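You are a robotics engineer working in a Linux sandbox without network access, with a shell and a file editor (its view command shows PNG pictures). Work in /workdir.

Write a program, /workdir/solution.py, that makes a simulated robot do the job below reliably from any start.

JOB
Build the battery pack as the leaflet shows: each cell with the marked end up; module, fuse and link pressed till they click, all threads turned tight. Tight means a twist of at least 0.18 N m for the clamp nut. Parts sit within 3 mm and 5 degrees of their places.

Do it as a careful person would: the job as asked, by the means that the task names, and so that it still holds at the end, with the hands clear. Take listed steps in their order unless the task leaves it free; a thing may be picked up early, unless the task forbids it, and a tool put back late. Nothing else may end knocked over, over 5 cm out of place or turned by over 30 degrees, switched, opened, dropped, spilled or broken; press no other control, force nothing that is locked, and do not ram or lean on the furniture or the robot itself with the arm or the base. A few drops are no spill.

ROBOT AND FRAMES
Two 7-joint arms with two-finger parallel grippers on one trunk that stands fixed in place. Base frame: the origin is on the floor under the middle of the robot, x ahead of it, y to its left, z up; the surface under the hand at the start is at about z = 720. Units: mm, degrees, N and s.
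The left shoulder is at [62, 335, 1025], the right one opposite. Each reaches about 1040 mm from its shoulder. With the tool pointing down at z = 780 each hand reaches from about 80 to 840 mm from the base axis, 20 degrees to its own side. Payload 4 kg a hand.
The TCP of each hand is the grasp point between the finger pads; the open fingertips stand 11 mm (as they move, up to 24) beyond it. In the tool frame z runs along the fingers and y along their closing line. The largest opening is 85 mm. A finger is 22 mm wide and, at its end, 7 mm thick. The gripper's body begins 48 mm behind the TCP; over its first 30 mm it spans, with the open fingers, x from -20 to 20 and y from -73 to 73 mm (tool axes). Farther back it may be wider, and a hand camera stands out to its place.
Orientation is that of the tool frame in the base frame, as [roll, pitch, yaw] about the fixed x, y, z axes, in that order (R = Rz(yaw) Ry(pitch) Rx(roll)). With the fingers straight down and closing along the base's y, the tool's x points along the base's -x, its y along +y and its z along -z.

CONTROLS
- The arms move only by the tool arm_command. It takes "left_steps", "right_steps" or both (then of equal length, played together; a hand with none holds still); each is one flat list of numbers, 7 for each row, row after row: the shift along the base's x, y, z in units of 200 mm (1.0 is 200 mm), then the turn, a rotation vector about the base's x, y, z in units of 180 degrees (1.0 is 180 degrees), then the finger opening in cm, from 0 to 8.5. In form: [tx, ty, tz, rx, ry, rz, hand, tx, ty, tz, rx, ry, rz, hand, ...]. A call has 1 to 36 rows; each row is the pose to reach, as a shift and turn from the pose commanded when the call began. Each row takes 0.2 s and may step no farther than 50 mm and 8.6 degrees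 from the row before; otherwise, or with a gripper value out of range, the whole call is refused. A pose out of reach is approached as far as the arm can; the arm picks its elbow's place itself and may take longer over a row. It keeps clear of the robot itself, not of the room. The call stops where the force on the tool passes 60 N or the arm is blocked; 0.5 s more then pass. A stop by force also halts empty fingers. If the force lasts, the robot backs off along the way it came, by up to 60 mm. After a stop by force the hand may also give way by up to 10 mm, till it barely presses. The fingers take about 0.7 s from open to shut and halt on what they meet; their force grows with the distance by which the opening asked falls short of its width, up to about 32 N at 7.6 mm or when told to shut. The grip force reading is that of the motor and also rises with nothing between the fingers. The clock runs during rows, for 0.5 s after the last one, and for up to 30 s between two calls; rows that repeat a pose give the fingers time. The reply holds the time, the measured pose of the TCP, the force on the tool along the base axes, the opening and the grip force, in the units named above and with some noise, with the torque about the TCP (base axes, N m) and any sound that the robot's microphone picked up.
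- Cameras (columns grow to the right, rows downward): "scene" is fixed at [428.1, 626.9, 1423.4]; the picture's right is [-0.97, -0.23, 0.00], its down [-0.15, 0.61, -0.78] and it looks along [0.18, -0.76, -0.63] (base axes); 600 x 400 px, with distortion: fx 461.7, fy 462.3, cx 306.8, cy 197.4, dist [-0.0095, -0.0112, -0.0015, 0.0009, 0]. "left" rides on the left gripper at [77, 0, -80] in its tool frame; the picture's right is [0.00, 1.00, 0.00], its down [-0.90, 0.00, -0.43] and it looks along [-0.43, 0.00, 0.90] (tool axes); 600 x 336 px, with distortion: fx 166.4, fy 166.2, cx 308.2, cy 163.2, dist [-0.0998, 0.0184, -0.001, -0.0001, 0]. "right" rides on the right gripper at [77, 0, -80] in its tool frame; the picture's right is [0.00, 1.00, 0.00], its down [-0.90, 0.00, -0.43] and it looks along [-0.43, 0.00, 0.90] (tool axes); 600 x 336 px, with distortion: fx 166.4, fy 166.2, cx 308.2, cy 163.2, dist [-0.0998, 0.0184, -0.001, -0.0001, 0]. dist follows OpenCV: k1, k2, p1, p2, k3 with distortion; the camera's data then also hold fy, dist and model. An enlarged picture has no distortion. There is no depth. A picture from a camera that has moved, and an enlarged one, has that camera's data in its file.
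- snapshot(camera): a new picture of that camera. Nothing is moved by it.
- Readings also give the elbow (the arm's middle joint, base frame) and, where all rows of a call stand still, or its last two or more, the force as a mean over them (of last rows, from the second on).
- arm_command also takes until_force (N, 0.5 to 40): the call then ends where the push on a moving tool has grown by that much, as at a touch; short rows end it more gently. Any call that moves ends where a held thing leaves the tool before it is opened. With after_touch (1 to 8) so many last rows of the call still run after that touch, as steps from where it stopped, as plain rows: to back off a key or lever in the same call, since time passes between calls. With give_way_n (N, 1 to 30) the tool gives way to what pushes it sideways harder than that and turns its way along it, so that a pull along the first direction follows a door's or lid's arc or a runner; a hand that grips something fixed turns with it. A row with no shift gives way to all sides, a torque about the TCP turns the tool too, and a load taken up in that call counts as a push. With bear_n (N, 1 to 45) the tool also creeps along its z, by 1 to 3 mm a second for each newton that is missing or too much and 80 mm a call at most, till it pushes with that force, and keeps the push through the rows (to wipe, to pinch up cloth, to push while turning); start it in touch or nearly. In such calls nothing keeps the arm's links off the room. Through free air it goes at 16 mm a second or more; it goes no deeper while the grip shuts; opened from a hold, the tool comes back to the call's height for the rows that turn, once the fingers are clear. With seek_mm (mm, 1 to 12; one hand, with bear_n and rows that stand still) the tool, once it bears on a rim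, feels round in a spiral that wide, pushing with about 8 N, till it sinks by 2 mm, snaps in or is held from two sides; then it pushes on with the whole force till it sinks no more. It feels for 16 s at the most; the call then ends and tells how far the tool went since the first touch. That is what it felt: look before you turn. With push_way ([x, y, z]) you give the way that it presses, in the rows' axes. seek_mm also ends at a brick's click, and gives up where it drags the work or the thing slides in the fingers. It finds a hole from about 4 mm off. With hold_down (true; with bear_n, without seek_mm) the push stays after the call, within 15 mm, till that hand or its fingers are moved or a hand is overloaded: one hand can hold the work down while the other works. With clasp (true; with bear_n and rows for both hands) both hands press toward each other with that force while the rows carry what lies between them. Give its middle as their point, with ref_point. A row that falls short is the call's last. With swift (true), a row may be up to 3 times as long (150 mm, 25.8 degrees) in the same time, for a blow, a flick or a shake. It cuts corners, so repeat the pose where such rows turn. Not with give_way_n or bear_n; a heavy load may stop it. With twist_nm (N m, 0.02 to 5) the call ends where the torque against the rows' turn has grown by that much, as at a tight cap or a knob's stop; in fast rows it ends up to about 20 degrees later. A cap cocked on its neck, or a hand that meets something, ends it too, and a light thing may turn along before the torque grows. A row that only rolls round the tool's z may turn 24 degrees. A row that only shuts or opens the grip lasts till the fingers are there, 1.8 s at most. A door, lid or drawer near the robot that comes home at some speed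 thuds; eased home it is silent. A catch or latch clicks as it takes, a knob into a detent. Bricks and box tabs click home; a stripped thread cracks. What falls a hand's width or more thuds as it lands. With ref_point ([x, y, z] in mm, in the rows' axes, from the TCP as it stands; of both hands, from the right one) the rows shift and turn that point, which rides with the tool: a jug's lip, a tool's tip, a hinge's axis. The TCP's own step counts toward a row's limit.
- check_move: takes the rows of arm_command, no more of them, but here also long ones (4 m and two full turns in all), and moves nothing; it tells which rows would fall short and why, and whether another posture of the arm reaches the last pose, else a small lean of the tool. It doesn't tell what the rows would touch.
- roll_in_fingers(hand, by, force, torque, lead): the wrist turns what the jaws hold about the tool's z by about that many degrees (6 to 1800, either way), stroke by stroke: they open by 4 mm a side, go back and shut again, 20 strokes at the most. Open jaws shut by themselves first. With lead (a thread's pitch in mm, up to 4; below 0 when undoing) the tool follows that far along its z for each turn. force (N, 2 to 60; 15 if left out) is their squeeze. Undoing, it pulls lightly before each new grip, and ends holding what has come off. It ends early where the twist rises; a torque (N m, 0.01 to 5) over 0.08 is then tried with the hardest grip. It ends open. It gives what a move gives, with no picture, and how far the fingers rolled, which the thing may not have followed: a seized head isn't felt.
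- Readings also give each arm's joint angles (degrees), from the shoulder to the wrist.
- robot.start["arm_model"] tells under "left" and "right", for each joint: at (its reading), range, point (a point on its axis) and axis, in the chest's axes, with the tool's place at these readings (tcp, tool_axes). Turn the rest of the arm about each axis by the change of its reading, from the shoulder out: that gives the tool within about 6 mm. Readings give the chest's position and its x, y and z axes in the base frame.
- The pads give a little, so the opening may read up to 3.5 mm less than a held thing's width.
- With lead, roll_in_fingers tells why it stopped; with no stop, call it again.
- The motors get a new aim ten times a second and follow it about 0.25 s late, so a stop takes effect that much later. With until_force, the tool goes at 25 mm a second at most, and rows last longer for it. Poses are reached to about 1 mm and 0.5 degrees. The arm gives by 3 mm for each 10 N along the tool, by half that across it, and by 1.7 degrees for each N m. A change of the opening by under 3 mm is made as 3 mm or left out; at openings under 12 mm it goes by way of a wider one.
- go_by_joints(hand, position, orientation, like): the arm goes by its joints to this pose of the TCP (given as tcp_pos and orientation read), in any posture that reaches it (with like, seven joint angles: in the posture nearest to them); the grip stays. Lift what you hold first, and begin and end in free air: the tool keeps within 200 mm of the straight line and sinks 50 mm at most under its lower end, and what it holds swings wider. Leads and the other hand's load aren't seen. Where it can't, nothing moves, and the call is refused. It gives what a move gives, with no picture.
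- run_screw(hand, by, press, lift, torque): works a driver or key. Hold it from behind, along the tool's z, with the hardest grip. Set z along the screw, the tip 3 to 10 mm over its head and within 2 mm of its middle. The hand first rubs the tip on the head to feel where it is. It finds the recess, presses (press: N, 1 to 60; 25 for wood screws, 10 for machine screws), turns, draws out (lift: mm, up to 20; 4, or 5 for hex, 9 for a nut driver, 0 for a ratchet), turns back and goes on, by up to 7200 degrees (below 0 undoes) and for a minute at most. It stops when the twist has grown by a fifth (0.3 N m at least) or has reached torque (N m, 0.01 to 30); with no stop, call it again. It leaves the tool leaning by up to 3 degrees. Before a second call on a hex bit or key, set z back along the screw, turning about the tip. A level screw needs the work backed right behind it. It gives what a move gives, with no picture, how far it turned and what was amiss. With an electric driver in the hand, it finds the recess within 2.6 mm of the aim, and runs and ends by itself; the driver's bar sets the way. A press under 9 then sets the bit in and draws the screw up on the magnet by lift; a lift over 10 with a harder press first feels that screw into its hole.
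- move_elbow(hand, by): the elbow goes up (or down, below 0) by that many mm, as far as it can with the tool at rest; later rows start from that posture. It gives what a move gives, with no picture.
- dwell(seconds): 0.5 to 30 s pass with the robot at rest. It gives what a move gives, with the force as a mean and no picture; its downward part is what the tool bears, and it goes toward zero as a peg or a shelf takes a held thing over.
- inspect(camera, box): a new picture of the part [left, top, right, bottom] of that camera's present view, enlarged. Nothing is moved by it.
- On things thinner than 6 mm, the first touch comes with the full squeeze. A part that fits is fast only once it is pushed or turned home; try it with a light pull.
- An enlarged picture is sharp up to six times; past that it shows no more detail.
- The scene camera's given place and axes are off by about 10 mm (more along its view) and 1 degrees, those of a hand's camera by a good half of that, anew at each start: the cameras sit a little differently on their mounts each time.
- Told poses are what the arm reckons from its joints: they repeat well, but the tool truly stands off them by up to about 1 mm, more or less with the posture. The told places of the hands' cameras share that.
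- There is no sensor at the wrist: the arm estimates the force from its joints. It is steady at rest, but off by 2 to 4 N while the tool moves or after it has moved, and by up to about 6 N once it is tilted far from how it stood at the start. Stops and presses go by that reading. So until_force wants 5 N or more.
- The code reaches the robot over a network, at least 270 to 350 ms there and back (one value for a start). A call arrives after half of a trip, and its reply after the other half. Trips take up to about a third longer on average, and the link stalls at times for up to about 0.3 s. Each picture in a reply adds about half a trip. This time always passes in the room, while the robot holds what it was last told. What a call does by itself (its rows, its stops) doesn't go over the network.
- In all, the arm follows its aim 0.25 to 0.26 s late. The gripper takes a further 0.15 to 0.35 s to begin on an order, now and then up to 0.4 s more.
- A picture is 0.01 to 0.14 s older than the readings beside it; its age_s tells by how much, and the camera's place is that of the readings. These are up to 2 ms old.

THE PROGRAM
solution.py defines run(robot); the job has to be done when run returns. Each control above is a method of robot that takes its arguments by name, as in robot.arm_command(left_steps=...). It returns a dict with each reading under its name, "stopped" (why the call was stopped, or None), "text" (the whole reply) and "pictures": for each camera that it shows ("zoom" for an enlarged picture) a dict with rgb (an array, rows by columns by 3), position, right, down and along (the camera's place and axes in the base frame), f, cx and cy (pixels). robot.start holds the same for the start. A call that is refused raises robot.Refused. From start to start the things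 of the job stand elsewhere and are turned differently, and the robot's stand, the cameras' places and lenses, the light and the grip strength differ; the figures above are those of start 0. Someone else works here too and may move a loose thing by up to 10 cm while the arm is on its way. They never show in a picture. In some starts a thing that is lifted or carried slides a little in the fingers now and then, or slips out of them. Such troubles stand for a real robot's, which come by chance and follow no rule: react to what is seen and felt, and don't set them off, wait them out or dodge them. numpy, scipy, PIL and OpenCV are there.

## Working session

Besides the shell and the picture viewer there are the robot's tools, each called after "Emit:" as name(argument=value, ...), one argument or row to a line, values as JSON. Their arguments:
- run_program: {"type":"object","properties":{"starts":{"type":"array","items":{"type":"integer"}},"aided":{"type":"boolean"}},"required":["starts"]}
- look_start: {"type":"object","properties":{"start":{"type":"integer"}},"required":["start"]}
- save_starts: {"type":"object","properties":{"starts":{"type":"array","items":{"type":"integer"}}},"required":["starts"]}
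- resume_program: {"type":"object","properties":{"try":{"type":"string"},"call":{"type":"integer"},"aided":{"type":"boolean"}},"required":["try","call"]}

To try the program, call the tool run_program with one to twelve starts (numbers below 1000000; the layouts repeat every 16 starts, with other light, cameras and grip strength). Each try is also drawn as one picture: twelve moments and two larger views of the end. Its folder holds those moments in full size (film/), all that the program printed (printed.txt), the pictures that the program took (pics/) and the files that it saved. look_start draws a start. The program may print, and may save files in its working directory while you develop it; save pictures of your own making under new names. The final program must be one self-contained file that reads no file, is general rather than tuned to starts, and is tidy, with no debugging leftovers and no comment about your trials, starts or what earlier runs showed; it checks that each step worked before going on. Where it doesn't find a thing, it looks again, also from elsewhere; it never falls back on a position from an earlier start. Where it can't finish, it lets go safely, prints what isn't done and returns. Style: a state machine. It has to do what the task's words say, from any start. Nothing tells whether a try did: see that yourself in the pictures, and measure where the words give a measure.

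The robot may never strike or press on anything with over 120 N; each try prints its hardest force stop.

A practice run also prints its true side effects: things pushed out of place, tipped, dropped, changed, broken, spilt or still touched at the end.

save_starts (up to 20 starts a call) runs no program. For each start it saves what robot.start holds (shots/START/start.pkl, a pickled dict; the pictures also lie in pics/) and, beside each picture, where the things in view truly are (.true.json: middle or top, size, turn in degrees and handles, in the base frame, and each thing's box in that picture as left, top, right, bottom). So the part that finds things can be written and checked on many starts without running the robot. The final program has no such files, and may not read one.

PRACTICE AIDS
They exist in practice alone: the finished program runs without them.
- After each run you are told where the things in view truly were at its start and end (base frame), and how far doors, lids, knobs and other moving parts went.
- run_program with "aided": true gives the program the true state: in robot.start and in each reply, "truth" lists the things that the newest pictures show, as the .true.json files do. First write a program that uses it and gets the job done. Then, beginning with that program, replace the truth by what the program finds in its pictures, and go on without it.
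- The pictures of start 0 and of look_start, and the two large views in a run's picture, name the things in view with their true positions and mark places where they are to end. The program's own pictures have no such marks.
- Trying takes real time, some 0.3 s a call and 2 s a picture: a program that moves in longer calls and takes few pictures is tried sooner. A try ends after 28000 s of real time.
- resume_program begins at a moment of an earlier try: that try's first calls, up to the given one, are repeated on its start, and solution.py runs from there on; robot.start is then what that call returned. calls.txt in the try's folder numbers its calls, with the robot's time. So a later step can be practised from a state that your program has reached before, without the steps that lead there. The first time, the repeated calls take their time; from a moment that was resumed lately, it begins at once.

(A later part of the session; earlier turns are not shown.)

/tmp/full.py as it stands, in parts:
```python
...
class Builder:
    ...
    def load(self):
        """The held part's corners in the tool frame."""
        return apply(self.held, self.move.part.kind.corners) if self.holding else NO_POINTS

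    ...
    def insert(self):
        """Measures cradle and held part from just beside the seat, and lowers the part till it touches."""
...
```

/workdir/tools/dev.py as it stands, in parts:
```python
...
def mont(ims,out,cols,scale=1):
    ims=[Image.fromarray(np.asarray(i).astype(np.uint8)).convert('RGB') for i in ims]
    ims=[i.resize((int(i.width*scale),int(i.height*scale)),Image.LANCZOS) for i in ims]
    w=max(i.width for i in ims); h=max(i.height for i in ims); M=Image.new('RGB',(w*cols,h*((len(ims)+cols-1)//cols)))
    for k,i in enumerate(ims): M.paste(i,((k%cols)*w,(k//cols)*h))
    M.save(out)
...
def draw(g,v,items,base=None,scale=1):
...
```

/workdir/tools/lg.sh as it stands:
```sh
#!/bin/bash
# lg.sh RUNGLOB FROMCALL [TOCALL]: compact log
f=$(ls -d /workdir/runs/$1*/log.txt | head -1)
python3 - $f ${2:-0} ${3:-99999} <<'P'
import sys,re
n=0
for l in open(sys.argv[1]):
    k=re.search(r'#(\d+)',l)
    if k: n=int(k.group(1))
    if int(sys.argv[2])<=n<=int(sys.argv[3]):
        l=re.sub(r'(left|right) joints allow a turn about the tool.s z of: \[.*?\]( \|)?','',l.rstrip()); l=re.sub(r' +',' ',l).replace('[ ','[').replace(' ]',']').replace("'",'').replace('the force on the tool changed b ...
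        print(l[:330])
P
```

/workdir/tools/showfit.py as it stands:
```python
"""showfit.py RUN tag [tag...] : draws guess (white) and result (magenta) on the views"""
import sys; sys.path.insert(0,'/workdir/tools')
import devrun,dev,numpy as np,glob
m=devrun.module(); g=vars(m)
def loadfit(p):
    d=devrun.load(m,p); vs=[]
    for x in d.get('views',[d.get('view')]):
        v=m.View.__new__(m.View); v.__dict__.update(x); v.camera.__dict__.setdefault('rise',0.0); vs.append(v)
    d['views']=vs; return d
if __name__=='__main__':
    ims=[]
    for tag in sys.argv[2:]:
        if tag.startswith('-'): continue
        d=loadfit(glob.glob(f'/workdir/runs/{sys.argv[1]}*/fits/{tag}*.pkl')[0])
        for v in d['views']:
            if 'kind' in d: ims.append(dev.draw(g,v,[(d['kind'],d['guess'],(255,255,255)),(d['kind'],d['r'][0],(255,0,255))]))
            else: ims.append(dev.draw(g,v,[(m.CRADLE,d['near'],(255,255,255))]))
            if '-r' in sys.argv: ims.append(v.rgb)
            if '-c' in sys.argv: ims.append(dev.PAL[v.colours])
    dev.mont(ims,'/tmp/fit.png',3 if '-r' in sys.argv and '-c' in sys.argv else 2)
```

```bash
cd /workdir && grep -h -E 'check_hold (fuse|link|guard)' runs/054_*/log.txt /dev/null | head -0; for d in runs/054_*; do echo $d; grep -E 'check_hold (fuse|link)|^FETCH.*>(fuse|link) |confirm (fuse|link)' $d/log.txt | sed -E 's/ +/ /g; s/\[ /[/g' | cut -c1-150; done
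```

```text
runs/054_start544
 fit 463_p18 confirm fuse step [0.48 -0.22 -0.03 0. -0. 0.05] [0.95 0.97] err [0.92 0.16 0.34] tilt 90.0/90
 fit 469_p19 confirm link step [0.59 0.38 -0.02 0. -0. 0.62] [0.94 0.94] err [0.48 0.74 -0.23] tilt 90.0/90
 fit 634_p24 confirm fuse step [-0.04 -0.58 -0. -0. -0. 0.03] [0.97 0.95] err [0.88 -0.42 0.5 ] tilt 90.0/90
 fit 641_o34 check_hold fuse step [-0.79 -0. -0.41 -0. 0.01 0. ] [0.87] err [1.01 0.25 0.17] tilt 89.6/90
FETCH #645 t1665 fuse>fuse [547. 85. 724.5] l+45/-90:0.0 l+45/175:2.7
 fit 651_p25 confirm fuse step [1.97 -2.11 -0. 0. 0. -0.3 ] [0.62 0.83] err [1.94 -2.66 0.5 ] tilt 90.0/90
 fit 659_o35 check_hold fuse step [-0.49 0. -0.24 0. 0.04 -0. ] [0.48] err [3.03 0.42 -1.61] tilt 0.5/0
 fit 659_o36 check_hold fuse step [-5.16 -0. 5.09 0. 0.58 -0. ] [0.94] err [3.54 0.44 -8.68] tilt 0.7/0
 fit 670_o37 check_hold fuse step [-0.09 0. 0.06 -0. 0.04 0. ] [0.92] err [3.98 -0.42 -8.61] tilt 0.8/0
 fit 762_p26 confirm fuse step [0.06 0.64 0.03 0. 0. 1.01] [0.97 0.75] err [1.04 0.57 -3.27] tilt 90.0/90
 fit 848_p27 confirm fuse step [0.33 0.16 0.03 0. 0. 1.98] [0.97 0.76] err [1.46 0.97 -3.2 ] tilt 90.0/90
 fit 851_p28 confirm fuse step [-0.62 -0.08 0.01 0. -0. -0.88] [0.96 1. ] err [0.76 0.91 -3.5 ] tilt 90.0/90
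 fit 858_o41 check_hold fuse step [0.27 0. 0.35 0. 0. -0. ] [0.73] err [0.71 0.73 -3.53] tilt 89.7/90
 fit 858_o42 check_hold fuse step [-2.64 0. 4.25 0. 0.05 -0. ] [0.88] err [0.71 2.28 -8.15] tilt 89.6/90
 fit 858_o43 check_hold fuse step [-0.99 -0. 2.28 0. 5.31 -0. ] [0.92] err [0.7 1.63 -6.17] tilt 84.4/90
FETCH #862 t2018 fuse>fuse [575.46 85. 724.5 ] l+45/-90:0.0 l+45/175:2.7
 fit 868_p29 confirm fuse step [2.85 -4.22 -0. 0. 0. 1.07] [0.64 0.85] err [1.41 -1.77 0.5 ] tilt 90.0/90
FETCH #868 t2034 fuse>fuse [578.31 80.78 724.5 ] l+45/-88:0.0 l+45/175:2.7
 fit 871_p30 confirm fuse step [0.08 -0.21 -0. 0. 0. 0.22] [0.8 0.93] err [1.51 -1.99 0.5 ] tilt 90.0/90
 fit 879_o44 check_hold fuse step [-0.18 0. 0.02 0. 0.05 -0. ] [0.5] err [2.86 0.17 -1.15] tilt 0.4/1
 fit 879_o45 check_hold fuse step [-5.09 -0. 5.75 0. 0.61 -0. ] [0.92] err [3.56 0.15 -8.66] tilt 0.9/1
 fit 890_o46 check_hold fuse step [-0.07 -0. 0.08 0. 0.04 -0. ] [0.94] err [3.21 0.28 -8.91] tilt 0.6/0
 fit 982_p31 confirm fuse step [-0.55 0.3 -0. -0. 0. -0.2 ] [0.91 0.91] err [0.7 -0.23 -3.27] tilt 90.0/103
 fit 987_p32 confirm fuse step [-0.49 -0.56 0.01 -0. 0. 0.03] [0.97 0.85] err [0.21 -0.79 -3.49] tilt 90.0/103
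 fit 994_o50 check_hold fuse step [-1.59 -0. -1.31 0. -0. -0. ] [0.26] err [1.67 -0.32 -0.74] tilt 90.1/104
 fit 994_o51 check_hold fuse step [-8.03 0. 4.18 -0. -0.01 0. ] [0.73] err [3.76 3.28 -8.1 ] tilt 90.1/104
 fit 994_o52 check_hold fuse step [-8. -0. 4.21 -0. -2.4 0. ] [0.73] err [3.74 3.24 -7.89] tilt 92.5/104
 fit 1080_p33 confirm fuse step [1.69 -0. -0.02 0. 0. -0.29] [0.98 0.99] err [2.26 -0.17 0.4 ] tilt 90.0/90
FETCH #1080 t2365 fuse>fuse [576.6 173.21 724.5 ] l+45/-103:0.0 l+45/175:2.7
 fit 1083_p34 confirm fuse step [-0.91 -2.27 0. 0. -0. 0.05] [0.77 0.79] err [1.36 -2.44 0.5 ] tilt 90.0/90
 fit 1091_o53 check_hold fuse step [-0.27 0. -0.05 -0. 0.05 0. ] [0.64] err [2.25 0.23 -0.09] tilt 0.3/0
 fit 1091_o54 check_hold fuse step [-4.97 0. 5.42 0. 0.62 -0. ] [0.9] err [2.86 0.22 -7.28] tilt 0.8/0
 fit 1102_o55 check_hold fuse step [-0.06 0. 0.13 0. 0.05 -0. ] [0.92] err [3.55 -0.72 -7.72] tilt 0.8/0
 fit 1201_p35 confirm fuse step [-1.35 -0.1 0.02 -4.89 9.54 -1.39] [0.92 0.94] err [0.02 -0.17 1.28] tilt 116.3/113
 fit 1283_p36 confirm fuse step [0.15 0.39 -2.56 4.86 16.43 0.75] [0.79 0.69] err [-0.04 0.51 -1.42] tilt 102.8/111
 fit 1367_p37 confirm fuse step [-1.58 0.7 -1.16 -1.66 -5.98 -3.19] [0.74 0.73] err [0.88 0.73 -7.16] tilt 69.8/111
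 fit 1448_p38 confirm fuse step [-1.47 0.82 2.84 -38.71 23.05 171.13] [0.76 0.55] err [1.13 0.52 -3.7 ] tilt 78.9/111
runs/054_start546
 fit 501_p18 confirm fuse step [0.11 0.19 -0.03 0. 0. -0.17] [0.98 0.98] err [0.31 -1.41 -0. ] tilt 90.0/90
 fit 507_p19 confirm link step [0.64 0.88 -0.02 -0. -0. 0.41] [0.95 0.91] err [-0.56 -1.74 -0.11] tilt 90.0/90
FETCH #669 t1672 fuse>fuse [701.14 -383.84 724.5 ] r+45/77:1.4 r+45/179:2.9
 fit 672_p24 confirm fuse step [-0.28 0.78 -0.02 -0. 0. -0.42] [0.97 0.98] err [0.07 -0.64 0.48] tilt 90.0/90
 fit 681_o46 check_hold fuse step [0.05 0.01 0.04 0. -0. 0. ] [1.] err [-0.62 -0.12 0.68] tilt 0.2/0
 fit 700_p25 confirm link step [-0.19 0.25 0. 0. -0. 0.28] [0.96 0.99] err [-0.73 -1.52 -0. ] tilt 90.0/90
 fit 707_o48 check_hold link step [1.29 0. 0.93 -0. 0.02 0. ] [1.] err [-0.11 -1.74 -0.2 ] tilt 90.2/90
FETCH #711 t1761 link>link [557.23 -173.22 726. ] l+45/-90:0.3 l+45/179:2.1
 fit 717_p26 confirm link step [-0.64 -1.6 -0.01 0. -0. -0.33] [0.97 0.94] err [-0.44 -1.82 -0.01] tilt 90.0/90
 fit 725_o49 check_hold link step [0.82 -0. 0.43 0. -0.01 -0. ] [0.57] err [-1.04 -1.28 -3.32] tilt 0.3/1
 fit 725_o50 check_hold link step [4.53 0. 0.33 0. -0.09 0. ] [0.72] err [1.51 -1.3 -0.63] tilt 0.3/1
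 fit 725_o51 check_hold link step [4.01 0. 1.2 -0. -0.78 0. ] [0.72] err [1.7 -1.31 -1.62] tilt 0.9/1
 fit 738_o52 check_hold link step [-0.16 0.01 -0.13 0. -0. -0. ] [0.5] err [2.25 -1.04 -0.28] tilt 0.7/1
 fit 738_o53 check_hold link step [-7.23 -0.01 8.79 0. 0.7 0. ] [0.76] err [3.7 -1.16 -11.58] tilt 1.3/1
 fit 738_o54 check_hold link step [-1.61 0. -0.37 0. 7.58 -0. ] [0.95] err [1.72 -1.03 -1.1 ] tilt 8.0/1
 fit 746_o55 check_hold link step [0.02 0. 0.16 0. 0.04 0. ] [0.95] err [1.59 -1.36 -1.56] tilt 0.1/7
 fit 759_o56 check_hold link step [-0.47 0. -0.28 0. 0.01 -0. ] [0.95] err [1.18 -1.12 -1.78] tilt 1.0/5
 fit 766_o57 check_hold link step [-0.1 0.01 0.07 0. 0.04 0. ] [0.95] err [-0.09 -3.5 -1.79] tilt 82.5/88
 fit 854_p27 confirm link step [-0.32 0.21 -0.01 -0. -0. -0.12] [0.94 0.93] err [-0.72 -1.11 -0.36] tilt 90.0/90
FETCH #854 t2021 link>link [586.35 168.89 726. ] l-55/89:0.1 l-55/-1:2.4
 fit 857_p28 confirm link step [-0.47 -0.71 -0. -0. 0. 0.44] [0.96 0.98] err [-1.15 -1.81 -0. ] tilt 90.0/90
 fit 865_o58 check_hold link step [-1.36 -0. -1.27 -0. -0.01 0. ] [0.92] err [0.63 -1.12 -0.88] tilt 0.1/0
 fit 876_o59 check_hold link step [-0.02 0. -0.18 0. -0.01 -0. ] [0.82] err [0.4 -0.75 -0.55] tilt 1.1/1
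 fit 876_o60 check_hold link step [1.07 0. -1.33 -0. -0.04 0. ] [0.86] err [-1.16 -0.72 -0.26] tilt 1.2/1
 fit 876_o61 check_hold link step [0.49 0. -0.6 -0. -2.51 0. ] [0.88] err [-0.05 -0.74 -0.49] tilt 3.6/1
runs/054_start548
 fit 484_p19 confirm fuse step [0.28 0.01 -0.01 0. -0. -0.25] [0.95 0.97] err [-0.01 -0.52 0.61] tilt 90.0/90
 fit 490_p20 confirm link step [-0.07 0.03 -0.02 -0. 0. -1.48] [0.94 0.91] err [-0.16 -0.29 -0.15] tilt 90.0/90
 fit 655_p25 confirm fuse step [-0.03 0.04 -0. -0. -0. -0.14] [0.97 0.97] err [-0.05 -0.47 0.5 ] tilt 90.0/90
 fit 662_o43 check_hold fuse step [0.79 -0. 0.65 -0. 0. 0. ] [1.] err [0.23 -0.61 -0.16] tilt 89.9/90
FETCH #666 t1635 fuse>fuse [557.23 -140.6 724.5 ] r+45/-60:0.0 r+45/177:2.8
 fit 669_p26 confirm fuse step [0.2 -0.25 -0.01 0. 0. -0.23] [0.97 0.98] err [-0.81 0.33 0.49] tilt 90.0/90
 fit 677_o44 check_hold fuse step [0.98 0.02 0.57 0. -0.01 0. ] [1.] err [-0.95 0.66 -0.03] tilt 0.0/0
 fit 694_p27 confirm link step [0.1 -0.16 0. 0. 0. 1.46] [0.93 0.95] err [-0.05 -0.58 0. ] tilt 90.0/90
 fit 783_p28 confirm link step [0.95 0.39 -0.01 0. -0. -3.24] [0.88 0.88] err [-0.03 0.21 0.01] tilt 90.0/90
 fit 786_p29 confirm link step [-0.18 -0. -0. -0. 0. -0.36] [0.97 0.95] err [-0.2 0.23 -0. ] tilt 90.0/90
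 fit 793_o46 check_hold link step [0.96 0. 0.87 0. 0.01 -0. ] [0.93] err [0.51 0.02 0.09] tilt 90.2/90
FETCH #797 t1849 link>link [557.23 -140.6 726. ] l+45/0:0.2 l+45/177:2.2
 fit 802_p30 confirm link step [2.05 -0.58 -0. -0. 0. 0.19] [0.96 0.94] err [2.28 -0.17 -0. ] tilt 90.0/90
 fit 810_o47 check_hold link step [0.9 -0. 0.58 -0. -0.02 0. ] [0.95] err [0.6 -1.26 -1.69] tilt 0.2/0
 fit 823_o48 check_hold link step [0.11 -0. 0.06 0. -0. -0. ] [0.9] err [0.23 -0.34 -2.09] tilt 0.7/1
 fit 831_o49 check_hold link step [0.03 0. 0.01 -0. -0. 0. ] [0.91] err [-0.08 -1.07 -2.01] tilt 0.1/0
 fit 844_o50 check_hold link step [0.03 0. 0. 0. -0. 0. ] [0.91] err [0.91 -0.57 -2.18] tilt 0.7/1
 fit 851_o51 check_hold link step [-0.05 0. -0.04 0. 0. 0. ] [0.9] err [-0.01 -3.21 0.5 ] tilt 90.3/90
 fit 939_p31 confirm link step [-0.07 -0.05 0.01 -0. -0. -1.64] [0.94 0.92] err [-0.3 -1.49 -0.1 ] tilt 90.0/90
FETCH #939 t2108 link>link [558.75 140.51 726. ] l-55/89:0.1 l-55/-3:2.4
 fit 942_p32 confirm link step [-0.08 -0.78 -0. -0. 0. 1.23] [0.96 0.98] err [-0.27 -2.28 -0. ] tilt 90.0/90
 fit 950_o52 check_hold link step [-1.31 -0.02 -1.34 -0. -0.01 0. ] [0.84] err [-0.19 -0.64 -0.43] tilt 0.1/0
 fit 950_o53 check_hold link step [-0.91 -0.01 -2.05 -0. -0.05 0. ] [0.86] err [-0.92 -0.59 -0.08] tilt 0.1/0
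 fit 950_o54 check_hold link step [-2.12 -0.02 -0.68 -0. -3.5 0. ] [0.89] err [1.15 -0.71 -0.5 ] tilt 3.5/0
 fit 961_o55 check_hold link step [-0.06 -0.01 -0.22 -0. -0.01 0. ] [0.83] err [0.16 -0.31 -0.43] tilt 0.9/1
 fit 961_o56 check_hold link step [1.3 -0.01 -1.58 -0. -0.05 0. ] [0.85] err [-1.73 -0.19 -0.12] tilt 1.0/1
 fit 961_o57 check_hold link step [0.35 -0.01 -0.49 -0. -3.02 0. ] [0.88] err [-0.06 -0.29 -0.44] tilt 3.8/1
runs/054_start549
 fit 483_p20 confirm fuse step [0.44 0.29 -0.02 0. -0. -0.45] [0.95 0.88] err [0.12 0.26 0.38] tilt 90.0/90
 fit 489_p21 confirm link step [0.58 0.54 -0.02 0. -0. 1.47] [0.91 0.84] err [-0.28 0.01 0.03] tilt 90.0/90
 fit 653_p26 confirm fuse step [-0.03 -0.14 -0. -0. 0. -0.11] [0.96 0.9 ] err [0.1 0.13 0.5 ] tilt 90.0/90
 fit 660_o43 check_hold fuse step [0.75 -0. 0.55 0. 0. -0. ] [0.73] err [-0.13 0.54 0.47] tilt 90.1/90
 fit 660_o44 check_hold fuse step [-1.44 -0. 4.35 -0. 0.04 0. ] [1.] err [-0.11 -1.65 -3.34] tilt 90.0/90
FETCH #664 t1702 fuse>fuse [543. 40.6 724.5] l+45/-90:0.0 l+45/178:2.6
 fit 670_p27 confirm fuse step [-1.22 -2.33 0.01 0. -0. -0.47] [0.97 0.99] err [-1.27 -3.28 0.51] tilt 90.0/90
 fit 678_o45 check_hold fuse step [0.93 0. 0.42 0. -0.01 -0. ] [1.] err [0.74 -1.37 -3.24] tilt 0.2/0
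 fit 691_o46 check_hold fuse step [-0.4 0. -0.45 -0. -0.03 0. ] [1.] err [-0.04 -1.53 -1.07] tilt 0.5/0
 fit 710_p28 confirm link step [-0.04 0.13 -0.01 0. 0. 0.83] [0.97 0.9 ] err [-0.29 0.07 -0.01] tilt 90.0/90
 fit 797_p29 confirm link step [-0.06 1.44 -0.01 -0. -0. -1.11] [0.9 0.88] err [-0.04 -0.17 -0.02] tilt 90.0/90
 fit 800_p30 confirm link step [-0.04 -0.09 -0.01 0. 0. 0.19] [0.96 0.9 ] err [-0.07 -0.27 -0.01] tilt 90.0/90
 fit 807_o48 check_hold link step [0.49 0. 0.53 -0. 0. 0. ] [0.9] err [-0.03 0.13 0.16] tilt 89.4/89
 fit 895_p31 confirm link step [-0.14 -0.35 -0.01 0. -0. 0.58] [0.93 0.93] err [-0.83 -1.71 0.17] tilt 90.0/90
FETCH #895 t2114 link>link [544.63 34.26 726. ] l+45/-83:0.0 l+45/178:2.2
 fit 898_p32 confirm link step [0.21 -1.94 0. 0. 0. -0.04] [0.97 0.94] err [-0.63 -3.65 0. ] tilt 90.0/90
 fit 906_o49 check_hold link step [1.41 -0.01 0.7 -0. -0.02 -0. ] [0.72] err [0.49 -1.46 -3.88] tilt 0.2/0
 fit 906_o50 check_hold link step [1.85 -0.01 0.3 -0. -0. -0. ] [0.72] err [0.52 -1.46 -3.29] tilt 0.2/0
 fit 906_o51 check_hold link step [1.78 -0.01 0.27 -0. -0.55 -0. ] [0.72] err [0.4 -1.46 -3.32] tilt 0.7/0
 fit 917_o52 check_hold link step [0.23 -0. 0.07 0. -0. -0. ] [0.92] err [0.07 -1.38 -4.5 ] tilt 0.9/1
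runs/054_start551
 fit 375_p16 confirm fuse step [0.48 1.31 -0.02 0. 0. 1.04] [0.95 0.94] err [0.41 0.83 0.43] tilt 90.0/90
 fit 381_p17 confirm link step [0.4 1.53 -0.03 0. -0. -2.1 ] [0.93 0.93] err [0.09 1.86 -0.1 ] tilt 90.0/90
FETCH #544 t1407 fuse>fuse [549.72 -222.32 724.5 ] r+45/48:1.0 r+45/176:2.6
 fit 547_p22 confirm fuse step [-0.44 -0.71 -0.02 -0. 0. -0.21] [0.97 0.99] err [-0.02 0.11 0.48] tilt 90.0/90
 fit 557_o40 check_hold fuse step [0.25 0.01 0.15 0. -0. -0. ] [1.] err [0.02 0.16 -0.68] tilt 0.4/0
 fit 570_o41 check_hold fuse step [0.02 0.01 -0.11 -0. -0.02 0. ] [1.] err [0.26 -0.32 -0.5 ] tilt 0.6/0
 fit 593_p23 confirm link step [-1.5 -0.89 -0.01 -0. 0. 0.17] [0.97 0.92] err [-1.43 0.96 -0.01] tilt 90.0/90
 fit 602_o43 check_hold link step [0.53 -0. 0.62 -0. 0.01 0. ] [0.9] err [-1.19 -0.52 -0.35] tilt 90.1/90
FETCH #606 t1547 link>link [561.23 -140.6 726. ] l+45/-90:0.1 l+45/177:2.3
 fit 612_p24 confirm link step [0.03 -1.97 0. 0. -0. 0.11] [0.96 0.94] err [-0.73 -2.57 0. ] tilt 90.0/90
 fit 620_o44 check_hold link step [0.27 0. 0.14 0. -0. 0. ] [0.48] err [0.39 0.09 -3.03] tilt 0.3/1
 fit 620_o45 check_hold link step [5. 0.01 -1.32 0. -0.24 -0. ] [0.67] err [2.67 -0.01 1.35] tilt 0.1/1
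 fit 620_o46 check_hold link step [3.37 0.01 1.5 0. -2.82 -0. ] [0.67] err [3.28 -0.02 -1.79] tilt 2.5/1
 fit 626_o47 check_hold link step [-0.03 0.01 0.01 0. -0. 0. ] [0.46] err [-0.68 1.46 -2.2 ] tilt 90.0/90
 fit 626_o48 check_hold link step [-3.4 0.01 -0.97 0. 0.01 0. ] [0.91] err [-0.67 -0.23 0.88] tilt 90.0/90
 fit 714_p25 confirm link step [0.84 0.4 -0.02 0. -0. 0.97] [0.95 0.93] err [1.26 -0.36 -0.1 ] tilt 90.0/90
FETCH #714 t1737 link>link [589.17 183.64 726. ] l+45/-89:0.0 l+45/177:2.3
 fit 717_p26 confirm link step [-1. -1.69 -0. 0. -0. -0.98] [0.96 0.94] err [0.18 -2.05 -0. ] tilt 90.0/90
 fit 725_o49 check_hold link step [0.52 0. 0.27 -0. -0.01 0. ] [0.52] err [0.55 0.33 -2.26] tilt 0.1/1
 fit 725_o50 check_hold link step [4.17 0.01 0.25 0. -0.13 0. ] [0.72] err [3.12 0.21 0.33] tilt 0.2/1
 fit 725_o51 check_hold link step [3.42 0.01 1.62 0. -1.02 0. ] [0.72] err [3.48 0.2 -1.18] tilt 1.0/1
runs/054_start553
 fit 508_p18 confirm fuse step [0.17 0.11 -0.04 0. -0. -1.3 ] [0.96 0.96] err [2. 0.12 -0.14] tilt 90.0/90
 fit 514_p19 confirm link step [-0.44 0.37 -0.01 0. -0. 0.78] [0.95 0.9 ] err [0.85 -0.17 -0.29] tilt 90.0/90
runs/054_start555
 fit 377_p16 confirm fuse step [-0.61 0.43 -0.03 -0. -0. -1.32] [0.95 0.93] err [-0.01 -0.74 0.47] tilt 90.0/90
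 fit 383_p17 confirm link step [-0.69 0.32 -0. -0. -0. -1.22] [0.88 0.95] err [-0.01 -0.11 -0.27] tilt 90.0/90
 fit 638_p24 confirm fuse step [-0.3 0.33 -0.02 -0. -0. -1.05] [0.94 0.93] err [0.08 -0.9 0.43] tilt 90.0/90
 fit 641_p25 confirm fuse step [-0.38 0.38 -0. 0. -0. 1.25] [0.92 0.75] err [-0.37 -0.62 0.5 ] tilt 90.0/90
 fit 648_o32 check_hold fuse step [0.55 0. 0.47 0. 0. -0. ] [0.91] err [-0.04 -0.45 0.03] tilt 90.0/90
FETCH #652 t1645 fuse>fuse [495. 69.22 724.5 ] l+45/-90:0.0 l+45/177:2.5
 fit 658_p26 confirm fuse step [0.67 -2.85 -0. 0. -0. 0.21] [0.97 0.99] err [0.69 -2.18 0.5 ] tilt 90.0/90
 fit 666_o33 check_hold fuse step [0.3 -0. 0.12 -0. -0. 0. ] [1.] err [1.43 -1.51 -1.8 ] tilt 0.2/1
 fit 679_o34 check_hold fuse step [0.02 0. -0.16 -0. -0.03 0. ] [1.] err [0.93 -0.86 -2.65] tilt 0.2/0
 fit 701_p27 confirm link step [-0.08 -0.09 -0. -0. -0. 1.66] [0.94 0.92] err [0.11 -0.22 -0.12] tilt 90.0/90
 fit 704_p28 confirm link step [0.31 0.11 -0.01 -0. -0. 0.2 ] [0.92 0.93] err [0.4 -0.1 -0.01] tilt 90.0/90
 fit 711_o36 check_hold link step [0.51 0. 0.61 0. 0.01 -0. ] [0.93] err [0.58 -0.51 0.23] tilt 90.2/90
FETCH #715 t1792 link>link [495. 69.22 726. ] l+45/30:0.0 l+45/178:2.3
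 fit 720_p29 confirm link step [1.23 -0.93 -0.01 -0. 0. 0.04] [0.96 0.94] err [1.56 -0.21 -0.01] tilt 90.0/90
 fit 728_o37 check_hold link step [0.11 0.01 0.05 0. -0. 0. ] [0.91] err [0.52 -1.33 -0.23] tilt 0.2/0
 fit 741_o38 check_hold link step [0.02 0.01 0. 0. -0. 0. ] [0.91] err [0.86 -1.23 -1.12] tilt 0.6/1
 fit 749_o39 check_hold link step [0.02 0. -0.01 0. -0. 0. ] [0.91] err [0.96 -1.68 -1.12] tilt 0.2/0
runs/054_start556
 fit 377_p16 confirm fuse step [-0.85 0.69 -0. 0. 0. 0.96] [0.97 0.98] err [-0.19 -0.22 0.48] tilt 90.0/90
 fit 383_p17 confirm link step [0.01 -0.67 -0.01 -0. 0. 1. ] [0.96 0.96] err [-1.03 -1.04 -0.29] tilt 90.0/90
FETCH #561 t1511 fuse>fuse [745.11 -467.07 724.5 ] r-45/-119:0.2 r-45/0:4.5
 fit 564_p23 confirm fuse step [-0.15 -0.42 -0. 0. -0. -0.18] [0.97 1. ] err [-0.32 -0.64 0.5 ] tilt 90.0/90
 fit 572_o39 check_hold fuse step [-0.23 -0.01 -0.22 0. 0.01 0. ] [0.] err [-0.43 0.47 4.65] tilt 0.1/1
 fit 572_o40 check_hold fuse step [0.31 -0. 6.92 -0. 0.08 -0. ] [0.91] err [4.25 0.54 -0.75] tilt 0.1/1
 fit 585_o41 check_hold fuse step [-2.09 -0. -1.75 -0. -0.01 0. ] [0.92] err [6.1 -0.33 -0.46] tilt 0.7/6
 fit 593_o42 check_hold fuse step [-0.01 0. -0.13 0. -0.01 -0. ] [0.76] err [5.2 0.03 -0.19] tilt 0.2/6
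 fit 593_o43 check_hold fuse step [0.55 -0. -0.85 0. -0.01 -0. ] [0.8] err [4.29 0.02 -0.08] tilt 0.2/6
 fit 593_o44 check_hold fuse step [0.25 -0. -0.41 0. -0.94 -0. ] [0.78] err [4.91 0.03 -0.17] tilt 1.0/6
 fit 604_o45 check_hold fuse step [-0.02 -0. -0.18 0. -0.01 -0. ] [0.92] err [5.51 0.42 -0.24] tilt 0.5/6
 fit 694_p24 confirm fuse step [2.89 0.06 0.02 -0. 0. -0.52] [0.55 0.66] err [2.52 -0.03 -5.19] tilt 90.0/114
 fit 780_p25 confirm fuse step [2.38 0.03 0.02 -0. 0. 1.04] [0.54 0.73] err [2.25 0.07 -5.17] tilt 90.0/114
 fit 866_p26 confirm fuse step [2.58 0.19 0.02 -0. 0. -0.27] [0.55 0.68] err [2.49 0.14 -5.16] tilt 90.0/114
 fit 952_p27 confirm fuse step [3.16 0. 0.02 -0. 0. 0.47] [0.62 0.65] err [2.91 0.14 -5.23] tilt 90.0/114
 fit 1038_p28 confirm fuse step [2.77 0.22 0.02 -0. 0. -0.8 ] [0.61 0.64] err [2.9 0.15 -5.05] tilt 90.0/114
 fit 1124_p29 confirm fuse step [2.48 0.3 0.02 -0. 0. -1.03] [0.6 0.66] err [2.68 0.34 -5.08] tilt 90.0/114
 fit 1210_p30 confirm fuse step [2.92 -0.08 0.02 -0. 0. -0.87] [0.59 0.65] err [2.81 0.15 -5.24] tilt 90.0/114
runs/054_start557
 fit 384_p16 confirm fuse step [0.65 0.61 -0.01 0. -0. -1.75] [0.98 0.99] err [-0.1 -1.24 0.33] tilt 90.0/90
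 fit 390_p17 confirm link step [1.45 0.86 -0.01 -0. -0. 1.73] [0.93 0.92] err [-0.17 -1.43 0.02] tilt 90.0/90
 fit 559_p22 confirm fuse step [-0.3 0.16 -0. -0. 0. 0.13] [0.94 0.92] err [-0.41 -1.07 0.5 ] tilt 90.0/90
 fit 566_o38 check_hold fuse step [0.9 -0. 1.02 -0. -0. 0. ] [1.] err [-0.27 0.76 -0.78] tilt 89.9/90
FETCH #570 t1504 fuse>fuse [557.23 -162.56 724.5 ] r+45/-60:0.0 r+45/-179:2.6
 fit 573_p23 confirm fuse step [-0.66 -0.73 -0.01 0. 0. -0.36] [0.93 0.98] err [0.31 -1.11 0.49] tilt 90.0/90
 fit 581_o39 check_hold fuse step [0.18 0.01 0.12 -0. -0. 0. ] [1.] err [-0.8 -0.29 -0.43] tilt 0.2/0
 fit 592_o40 check_hold fuse step [-0.04 0.01 0.18 0. 0.05 0. ] [1.] err [-0.98 0.09 -0.23] tilt 0.6/2
FETCH #609 t1587 link>link [636.67 -198.92 726. ] r+45/-64:0.0 r+45/-179:2.7
 fit 614_p24 confirm link step [0.06 -0.38 -0.01 0. 0. 0.93] [0.96 0.94] err [-0.04 -1.77 -0.01] tilt 90.0/90
 fit 623_o42 check_hold link step [0.54 0.01 0.35 0. -0.01 -0. ] [0.48] err [-0.6 -0.75 -0.86] tilt 0.1/0
 fit 623_o43 check_hold link step [1.44 0.01 2.87 -0. 0.11 0. ] [0.5] err [1.83 -0.75 -2. ] tilt 0.1/0
 fit 623_o44 check_hold link step [2.98 0.01 2.18 -0. -4.29 0. ] [0.5] err [2.04 -0.74 -0.41] tilt 4.3/0
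 fit 634_o45 check_hold link step [0.22 0.01 0.14 0. -0. 0. ] [0.9] err [-0.35 0.09 -1.3 ] tilt 0.5/1
runs/054_start559
 fit 396_p17 confirm fuse step [-0.04 0.1 -0.01 -0. 0. -0.98] [0.98 0.98] err [0.69 0.45 0.26] tilt 90.0/90
 fit 402_p18 confirm link step [1.02 -0.59 -0.01 0. -0. 1.5 ] [0.91 0.94] err [1.03 0.42 -0.04] tilt 90.0/90
FETCH #554 t1501 fuse>fuse [740.12 -374.23 724.5 ] r-45/106:0.1 r-45/-1:4.0
 fit 558_p22 confirm fuse step [-0.53 0.09 -0. 0. 0. 0.16] [0.97 1. ] err [0.18 0.54 0.5 ] tilt 90.0/90
 fit 567_o36 check_hold fuse step [0.47 -0. 0.54 0. 0.01 -0. ] [0.97] err [0.21 0.82 0.8 ] tilt 0.2/0
 fit 578_o37 check_hold fuse step [-0.01 0. -0.01 -0. 0. 0. ] [0.83] err [0.19 -0.13 -0.08] tilt 1.3/1
 fit 578_o38 check_hold fuse step [-0.01 0. -0.02 -0. 0. 0. ] [0.81] err [0.18 -0.13 -0.08] tilt 1.3/1
 fit 578_o39 check_hold fuse step [0.06 -0. -0.08 -0. 0.15 0. ] [0.85] err [0.08 -0.13 -0.08] tilt 1.1/1
 fit 596_p23 confirm link step [-0. -0.02 -0.01 -0. 0. -0. ] [0.95 0.9 ] err [1.02 0.4 -0.01] tilt 90.0/90
 fit 603_o41 check_hold link step [-0.02 0. 0.27 -0. 0.01 0. ] [0.87] err [-0.27 -0.43 -0.29] tilt 89.9/90
FETCH #607 t1617 link>link [547. -139.44 726. ] l+45/-90:0.1 l+45/178:2.2
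 fit 614_p24 confirm link step [-0.22 0.7 -0.01 0. -0. -0.13] [0.96 0.94] err [-0.23 -0.74 -0.01] tilt 90.0/90
 fit 622_o42 check_hold link step [0.79 0. 0.51 0. -0.01 -0. ] [0.52] err [-0.4 0.99 -1.51] tilt 0.2/0
 fit 622_o43 check_hold link step [1.46 -0. 2.64 -0. 0.12 0. ] [0.52] err [1.59 0.92 -2.54] tilt 0.3/0
 fit 622_o44 check_hold link step [1.69 0. 1.24 -0. 4.24 0. ] [0.7] err [1.12 0.94 -1.37] tilt 4.4/0
runs/054_start746
 fit 625_p22 confirm fuse step [-0.23 0.53 -0.01 -0. -0. -0.77] [0.98 0.99] err [-0.4 -0.09 0.43] tilt 90.0/90
 fit 631_p23 confirm link step [0.71 0.64 -0.01 -0. -0. 0.75] [0.95 0.94] err [0.27 -1.46 0.09] tilt 90.0/90
FETCH #795 t2193 fuse>fuse [615.3 -157.58 724.5 ] r+45/-39:0.0 r+45/175:2.6
 fit 798_p28 confirm fuse step [0.25 -0.1 -0.01 0. 0. 0.1 ] [0.97 0.96] err [-0.15 -0.19 0.49] tilt 90.0/90
 fit 806_o39 check_hold fuse step [0.33 0.01 0.18 0. -0. 0. ] [1.] err [-0.73 0.32 -0.53] tilt 0.4/0
FETCH #820 t2244 link>link [632.04 -300.52 726. ] r+45/-98:0.2 r+45/175:2.7
 fit 824_p29 confirm link step [-0.38 0.22 -0.01 0. -0. -0.22] [0.97 0.92] err [-0.13 -1.24 -0.01] tilt 90.0/90
 fit 910_p30 confirm link step [0.74 0.4 -0.01 -0. -0. -0.27] [0.95 0.93] err [0.08 -0.74 -0.02] tilt 90.0/90
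 fit 913_p31 confirm link step [-0.32 -0.07 -0.01 0. 0. 0.11] [0.96 0.94] err [-0.23 -0.82 -0.01] tilt 90.0/90
 fit 920_o41 check_hold link step [-0.04 0. 0.24 -0. 0.01 0. ] [0.93] err [0.33 0.44 -0.2 ] tilt 90.0/90
FETCH #924 t2417 link>link [557.23 -91.44 726. ] l+45/30:0.1 l+45/176:2.5
 fit 929_p32 confirm link step [0.16 -0.06 -0. -0. 0. 0.18] [0.96 0.95] err [0.71 1.01 -0. ] tilt 90.0/90
 fit 937_o42 check_hold link step [0.7 -0. 0.45 -0. -0.01 0. ] [0.52] err [-0.72 0. -1.19] tilt 0.0/0
 fit 937_o43 check_hold link step [1.18 -0. 0.29 -0. -0. -0. ] [0.48] err [-0.5 -0.01 -0.74] tilt 0.0/0
 fit 937_o44 check_hold link step [1.13 -0. 0.24 -0. -0.44 -0. ] [0.48] err [-0.6 -0. -0.75] tilt 0.5/0
runs/054_start762
 fit 545_p20 confirm fuse step [-0.12 0.65 -0. -0. -0. -0.75] [0.97 0.96] err [-1.08 0.71 0.49] tilt 90.0/90
 fit 551_p21 confirm link step [0.58 0.32 -0.01 -0. -0. -2.21] [0.93 0.84] err [-0.4 -0.33 -0.07] tilt 90.0/90
FETCH #718 t1909 fuse>fuse [614.62 -156.78 724.5 ] r+45/-39:0.0 r+45/179:2.7
 fit 721_p26 confirm fuse step [-0.24 0.49 -0.02 0. 0. 0.03] [0.97 0.95] err [-1.32 1.2 0.48] tilt 90.0/90
 fit 729_o40 check_hold fuse step [0.24 0.01 0.15 -0. -0. 0. ] [1.] err [-1.79 0.36 1.63] tilt 0.4/0
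 fit 740_o41 check_hold fuse step [0.02 0.01 0.17 -0. 0.04 0. ] [0.98] err [-1.26 0.43 1.26] tilt 0.6/2
FETCH #778 t2044 link>link [631.41 -299.4 726. ] r+45/-99:0.2 r+45/179:2.9
 fit 781_p27 confirm link step [0.49 0.04 -0.01 0. -0. 0.15] [0.96 0.93] err [0.09 -0.3 -0.01] tilt 90.0/90
 fit 789_o44 check_hold link step [0.61 0. 0.35 0. -0.01 0. ] [0.82] err [-1.13 0.67 -0.25] tilt 0.2/0
 fit 789_o45 check_hold link step [0.65 0. 0.43 -0. -0. 0. ] [0.82] err [-1.05 0.67 -0.28] tilt 0.2/0
 fit 789_o46 check_hold link step [0.6 0. 0.4 -0. -0.34 0. ] [0.82] err [-1.13 0.67 -0.29] tilt 0.2/0
```

```bash
cd /workdir && cat > /tmp/s1.py <<'E'
import sys; sys.path.insert(0,'/workdir/tools')
from showfit import *
ims=[]
for run,tag in [('054_start551','620_o44'),('054_start557','623_o42'),('054_start556','572_o40'),('054_start546','865_o58')]:
    d=loadfit(f'/workdir/runs/{run}/fits/{tag}.pkl'); v=d['views'][0]
    ims+= [dev.draw(g,v,[(d['kind'],d['r'][0],(255,0,255))]), dev.PAL[v.colours]]
dev.mont(ims,'/tmp/fit.png',2)
E
python3 /tmp/s1.py; grep -n "def gripper_boxes" -A32 src/*.py | cut -d- -f3- | cut -c1-140; ls runs/*/fits 2>/dev/null | grep -c pkl; df -h /workdir | tail -1
```

```text
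src/a_base.py:108:def gripper_boxes(opening, stroke=0.0):
    """Low and high corners of boxes round the gripper as it shuts by the stroke; the pads come first."""
    tip, inner = tip_length(opening - stroke), opening / 2
    finger = [[(-11, inner - stroke / 2, tip - 38), (11, inner + 7.5, tip)],
              [(-7, inner, tip - 38), (7, inner + 12.5, tip - 6.5)],
              [(-14.5, inner, tip - 50), (14.5, inner + 32, tip - 38)],
              [(-20, max(inner - 8, 0), -50), (20, inner + 20, tip - 44)],
              [(-8, inner, -88), (8, max(63, inner + 34), tip - 50)]]
    both = [box for (x0, y0, z0), (x1, y1, z1) in finger
            for box in ([(x0, y0, z0), (x1, y1, z1)], [(x0, -y1, z0), (x1, -y0, z1)])]
    body = [[(-20, -42, -100), (20, 42, -48)], [(-38, -38, -140), (38, 38, -100)],
            [(-46, -46, -310), (46, 46, -140)], [(-55, -25, -118), (-20, 25, -82)],
            [(20, -21, -118), (98, 21, -83)], [(35, -47, -165), (80, 47, -140)]]
    return np.array(both + body, float)


def gripper_points(opening):
    return np.vstack([grid(*[spaced(low, high, 8) for low, high in box.T]) for box in gripper_boxes(opening)])


def bounds(points):
    """The box round the points, as a list of one box."""
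    return np.array([[points.min(axis=0), points.max(axis=0)]])


def box_corners(boxes):
    picks = np.array(list(itertools.product((0, 1), repeat=3)))
    return boxes[:, picks, np.arange(3)].reshape(-1, 3)


def box_distance(boxes, points):
    """The smallest distance between any box and any point; negative inside."""
    if not len(points):
6118
/dev/vda        252G   15G   67G  19% /
```

View /tmp/fit.png

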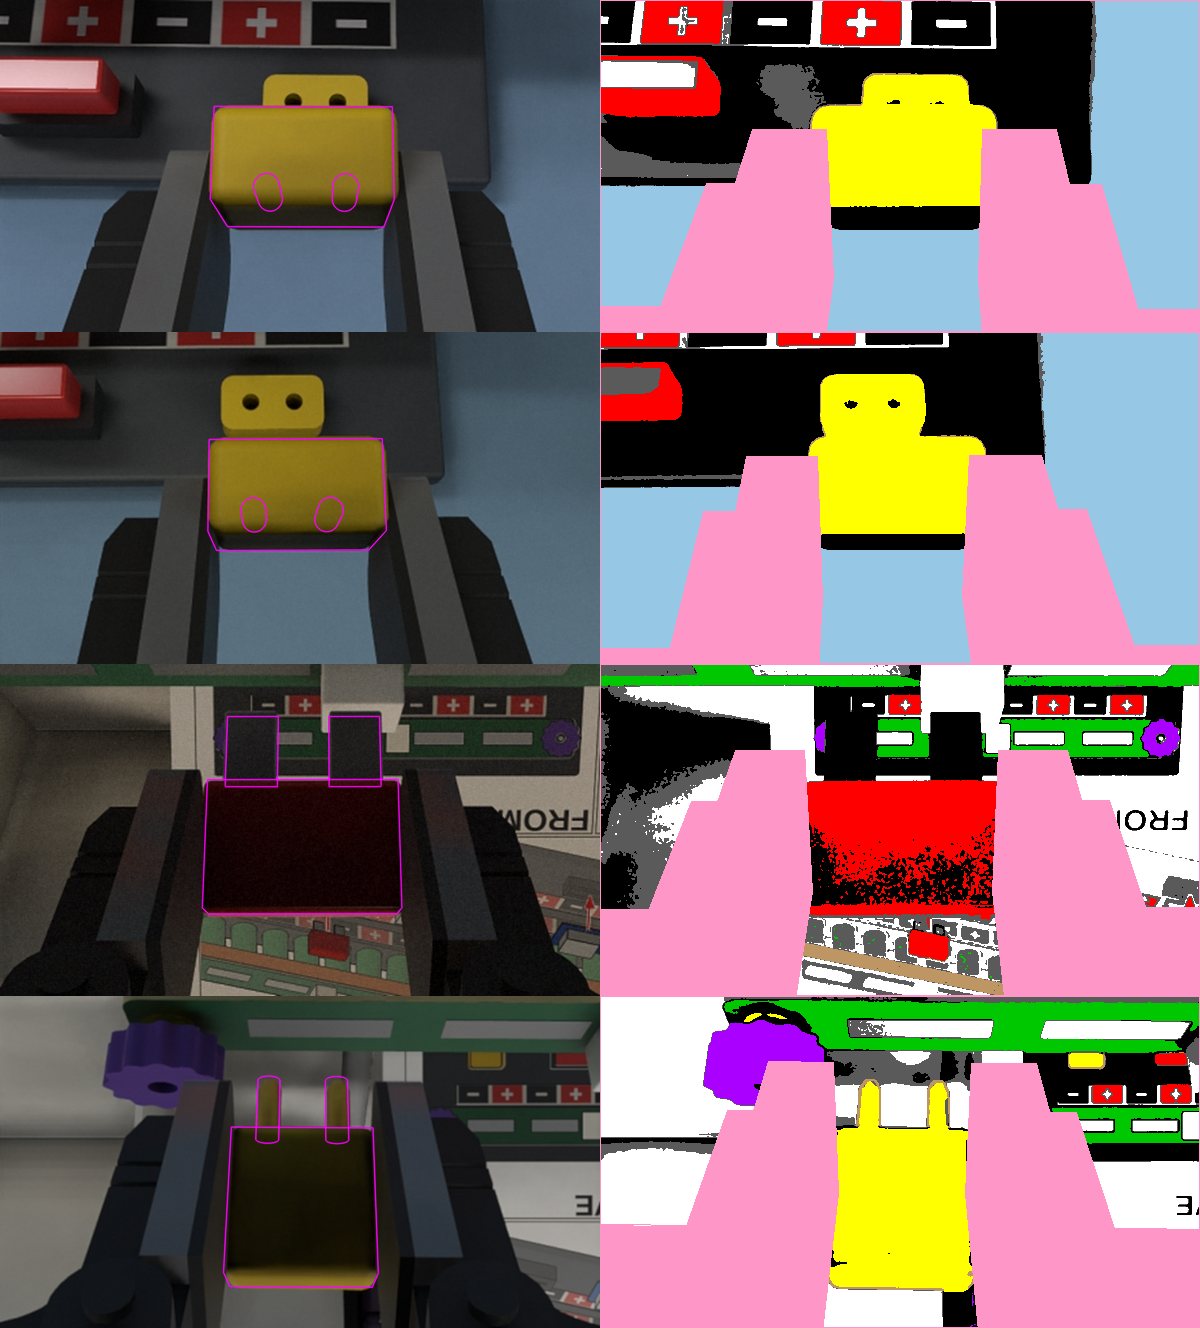

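```bash
cd /workdir && tools/lg.sh 054_start549 907 932 | cut -c1-200 | grep -v 'truth \['; echo; tools/lg.sh 054_start549 1020 1032 | cut -c1-160| grep -v 'truth \['; echo ...;  tools/lg.sh 054_start549 1108 1125 | cut -c1-200 | tail -12; python3 - <<'E'
import json,glob
f=sorted(glob.glob('/workdir/shots/3/**/*.true.json',recursive=True))[0]
d=json.load(open(f)); d=d if isinstance(d,list) else d.get('things',d)
for t in d:
    if any(k in t['name'] for k in('fuse','link','module')): print({k:v for k,v in t.items() if k!='box'})
E
```

```text
 #908 t2140 l p[594.4 -148.7 861.6] w22.0 F[0 -1 -1] e[-0.7 0.1 0.1]
 #909 t2141 l p[594.9 -149.1 818.3] w22.0 F[0 0 1] e[-0.2 -0.3 -0.2]
 #910 t2144 l {uf8} p[595.3 -148.2 775.9] w22.0 F[1 0 0] e[0.3 0.6 -0.1] S[0.2 0.6 12.3]0.2deg,y-0.1
 #911 t2147 l {uf8} p[595.5 -148.9 768.7] w22.0 F[0 0 2] e[0.4 -0.1 7.2] S[0.5 -0.1 5.3]0.3deg,y0.0 STOP10: TOUCH
WORK_IN #911 t2147
 #912 t2152 l {rock: 8} p[595.3 -149.4 768.5] w22.0 F[1 2 7] e[1.1 -1.4 -0.2] S[0.4 -0.6 5.3]0.8deg,y-0.1
 #913 t2153 l p[595.2 -149.5 768.3] w22.0 F[2 1 2] e[-0.1 -0.1 -0.2] S[0.3 -0.7 5.2]1.0deg,y-0.1
PRESS #913 t2153
 #914 t2156 l {bear_n: 12} p[595.2 -149.3 768.4] w22.0 F[4 1 12] e[-0.6 0.1 -0.5] S[0.3 -0.6 5.3]1.0deg,y-0.2
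 #915 t2160 l {bear_n: 18} p[595.2 -149.3 768.4] w22.0 F[3 0 18] e[2.3 -2.7 8.9] S[0.3 -0.6 5.2]0.8deg,y-0.4
 #916 t2161 l p[595.1 -149.4 768.3] w22.0 F[0 0 3] e[-0.1 -0.1 -0.1] S[0.2 -0.7 5.2]0.9deg,y-0.4
 fit 917_o52 check_hold link step [0.23 -0. 0.07 0. -0. -0.] [0.92] err [0.07 -1.38 -4.5] tilt 0.9/1
RELEASE #917 t2161
 #918 t2163 l p[595.5 -149.3 766.3] w28.0 F[1 0 0] e[0.3 -0. -2.1]
 #919 t2166 l p[595.2 -148.8 826.4] w28.0 F[2 -1 1] e[-0. 0.5 -2.]
 fit 920_o53 stands_at link step [-4.07 1.24 -0.57 0.01 -0.57 0.44] [0.92] err [72.26 -7.74 28.2] tilt 1.5/90
CHOOSE #920 t2166
PRESS_HOME #920 t2166
 #922 t2173 l p[399.9 521.1 1017.7] w28.0 F[2 0 -1] e[0.1 -0.2 -1.1] over 229.6
 #924 t2181 r p[575.8 -148.4 898.2] w0.0 F[-1 0 0] e[-0.4 0. -0.4] over 109.6
 label (8, array([0.79, 1.31, -0.31, 0.03]))
 #927 t2184 r p[617.3 -147.3 847.8] w0.0 F[-1 0 0] e[0.3 -0.2 -0.2] over 59.8
 #928 t2186 r p[617. -147.2 813.1] w0.0 F[0 0 -1] e[0. -0.1 0.1] over 25.1
 #929 t2189 r {uf8} p[617.4 -147. 784.] w0.0 F[-1 1 -1] e[0.4 0.1 -0.] over -4.0
PRINT Setback in press_home: the fingertips did not come down where they should
RECOVER #929 t2189
 #930 t2190 l p[400.1 521. 1016.8] w28.0 F[1 1 0] e[0.2 -0.1 -0.9]
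 #931 t2191 r p[617.4 -147. 784.3] w0.0 F[-1 1 -1] e[0. 0. 0.3]
 #932 t2195 r p[617.7 -146.6 877.7] w0.0 F[0 1 0] e[0.3 0.4 0.4]

 #1022 t2352 r p[565.1 -180.9 867.7] w84.8 F[0 2 -1] e[-0. 0.6 0.6]
 fit 1023_o54 stands_at link step [-2.83 -1.4 0.4 -3.72 0.31 0.13] [0.57] err [73.97 -8.62 25.43] tilt 3.7/90
CHOOSE #1023 t2352
PRESS_HOME #1023 t2352
 #1025 t2360 r p[618.7 -146.9 898.3] w0.0 F[-1 0 0] e[0.2 -0. 0.1] over 110.1
 label (12, array([-0.04, -0.05, -0.02, -0.]))
 #1028 t2363 r p[618.5 -147.3 847.7] w0.0 F[0 1 0] e[0.1 -0.4 -0.6] over 59.4
 #1029 t2365 r p[618.6 -146.9 813.5] w0.0 F[0 0 0] e[0.2 0. 0.2] over 25.2
 #1030 t2368 r {uf8} p[618.2 -146.7 783.5] w0.0 F[-1 0 0] e[-0.2 0.2 -0.8] over -4.8
PRINT Setback in press_home: the fingertips did not come down where they should
RECOVER #1030 t2368
 #1031 t2369 l p[400. 521.1 1018.9] w84.8 F[0 0 -3] e[0.2 0.7 -0.1]
 #1032 t2370 r p[618.3 -146.5 783.3] w0.0 F[-1 0 0] e[0.1 0.2 -0.2]
...
 #1112 t2492 r p[620. -149.6 815.1] w0.0 F[-1 0 0] e[0.4 -0.4 -0.1] over 24.9
 #1113 t2496 r {uf8} p[619.7 -148.9 786.4] w0.0 F[0 0 -1] e[0.1 0.3 0.2] over -3.8
 #1114 t2499 r {bear_n: 20} p[612. -151.4 768.6] w0.0 F[0 0 23] e[-7.6 -2.2 -17.6] over -21.6
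 #1115 t2502 r {bear_n: 32} p[612.1 -151.3 768.5] w0.0 F[2 0 34] e[8. 3.1 17.5] over -21.7
 #1116 t2505 r {bear_n: 45} p[612.4 -151.1 768.4] w0.0 F[5 0 47] e[12.5 4.7 25.8] over -21.8
 #1117 t2508 r p[613.7 -150.6 771.2] w0.0 F[0 1 0] e[1.3 0.5 2.8] over -19.0
 #1118 t2510 r p[613.7 -150.2 831.8] w0.0 F[0 0 -2] e[1.3 0.9 3.4] over 41.6
CHOOSE #1118 t2510
FINISH #1118 t2510
 #1120 t2518 r p[400.9 -519.8 1019.5] w0.0 F[0 0 0] e[0.2 0.2 0.2]
PRINT The battery pack is built.
END t2518 []
{'name': 'guard module', 'centre': [517.0, -296.0, 729.0], 'size': [46.0, 24.0, 18.0], 'yaw': -166.0, 'tilt': 0, 'foot_top_z': [720.0, 738.0]}
{'name': 'pack fuse', 'centre': [580.0, -298.0, 724.0], 'size': [29.0, 9.0, 30.0], 'yaw': 38.0, 'tilt': 90, 'foot_top_z': [720.0, 729.0]}
{'name': 'arming link', 'centre': [716.0, -488.0, 726.0], 'size': [22.0, 12.0, 31.0], 'yaw': 43.0, 'tilt': 90, 'foot_top_z': [720.0, 732.0]}
```

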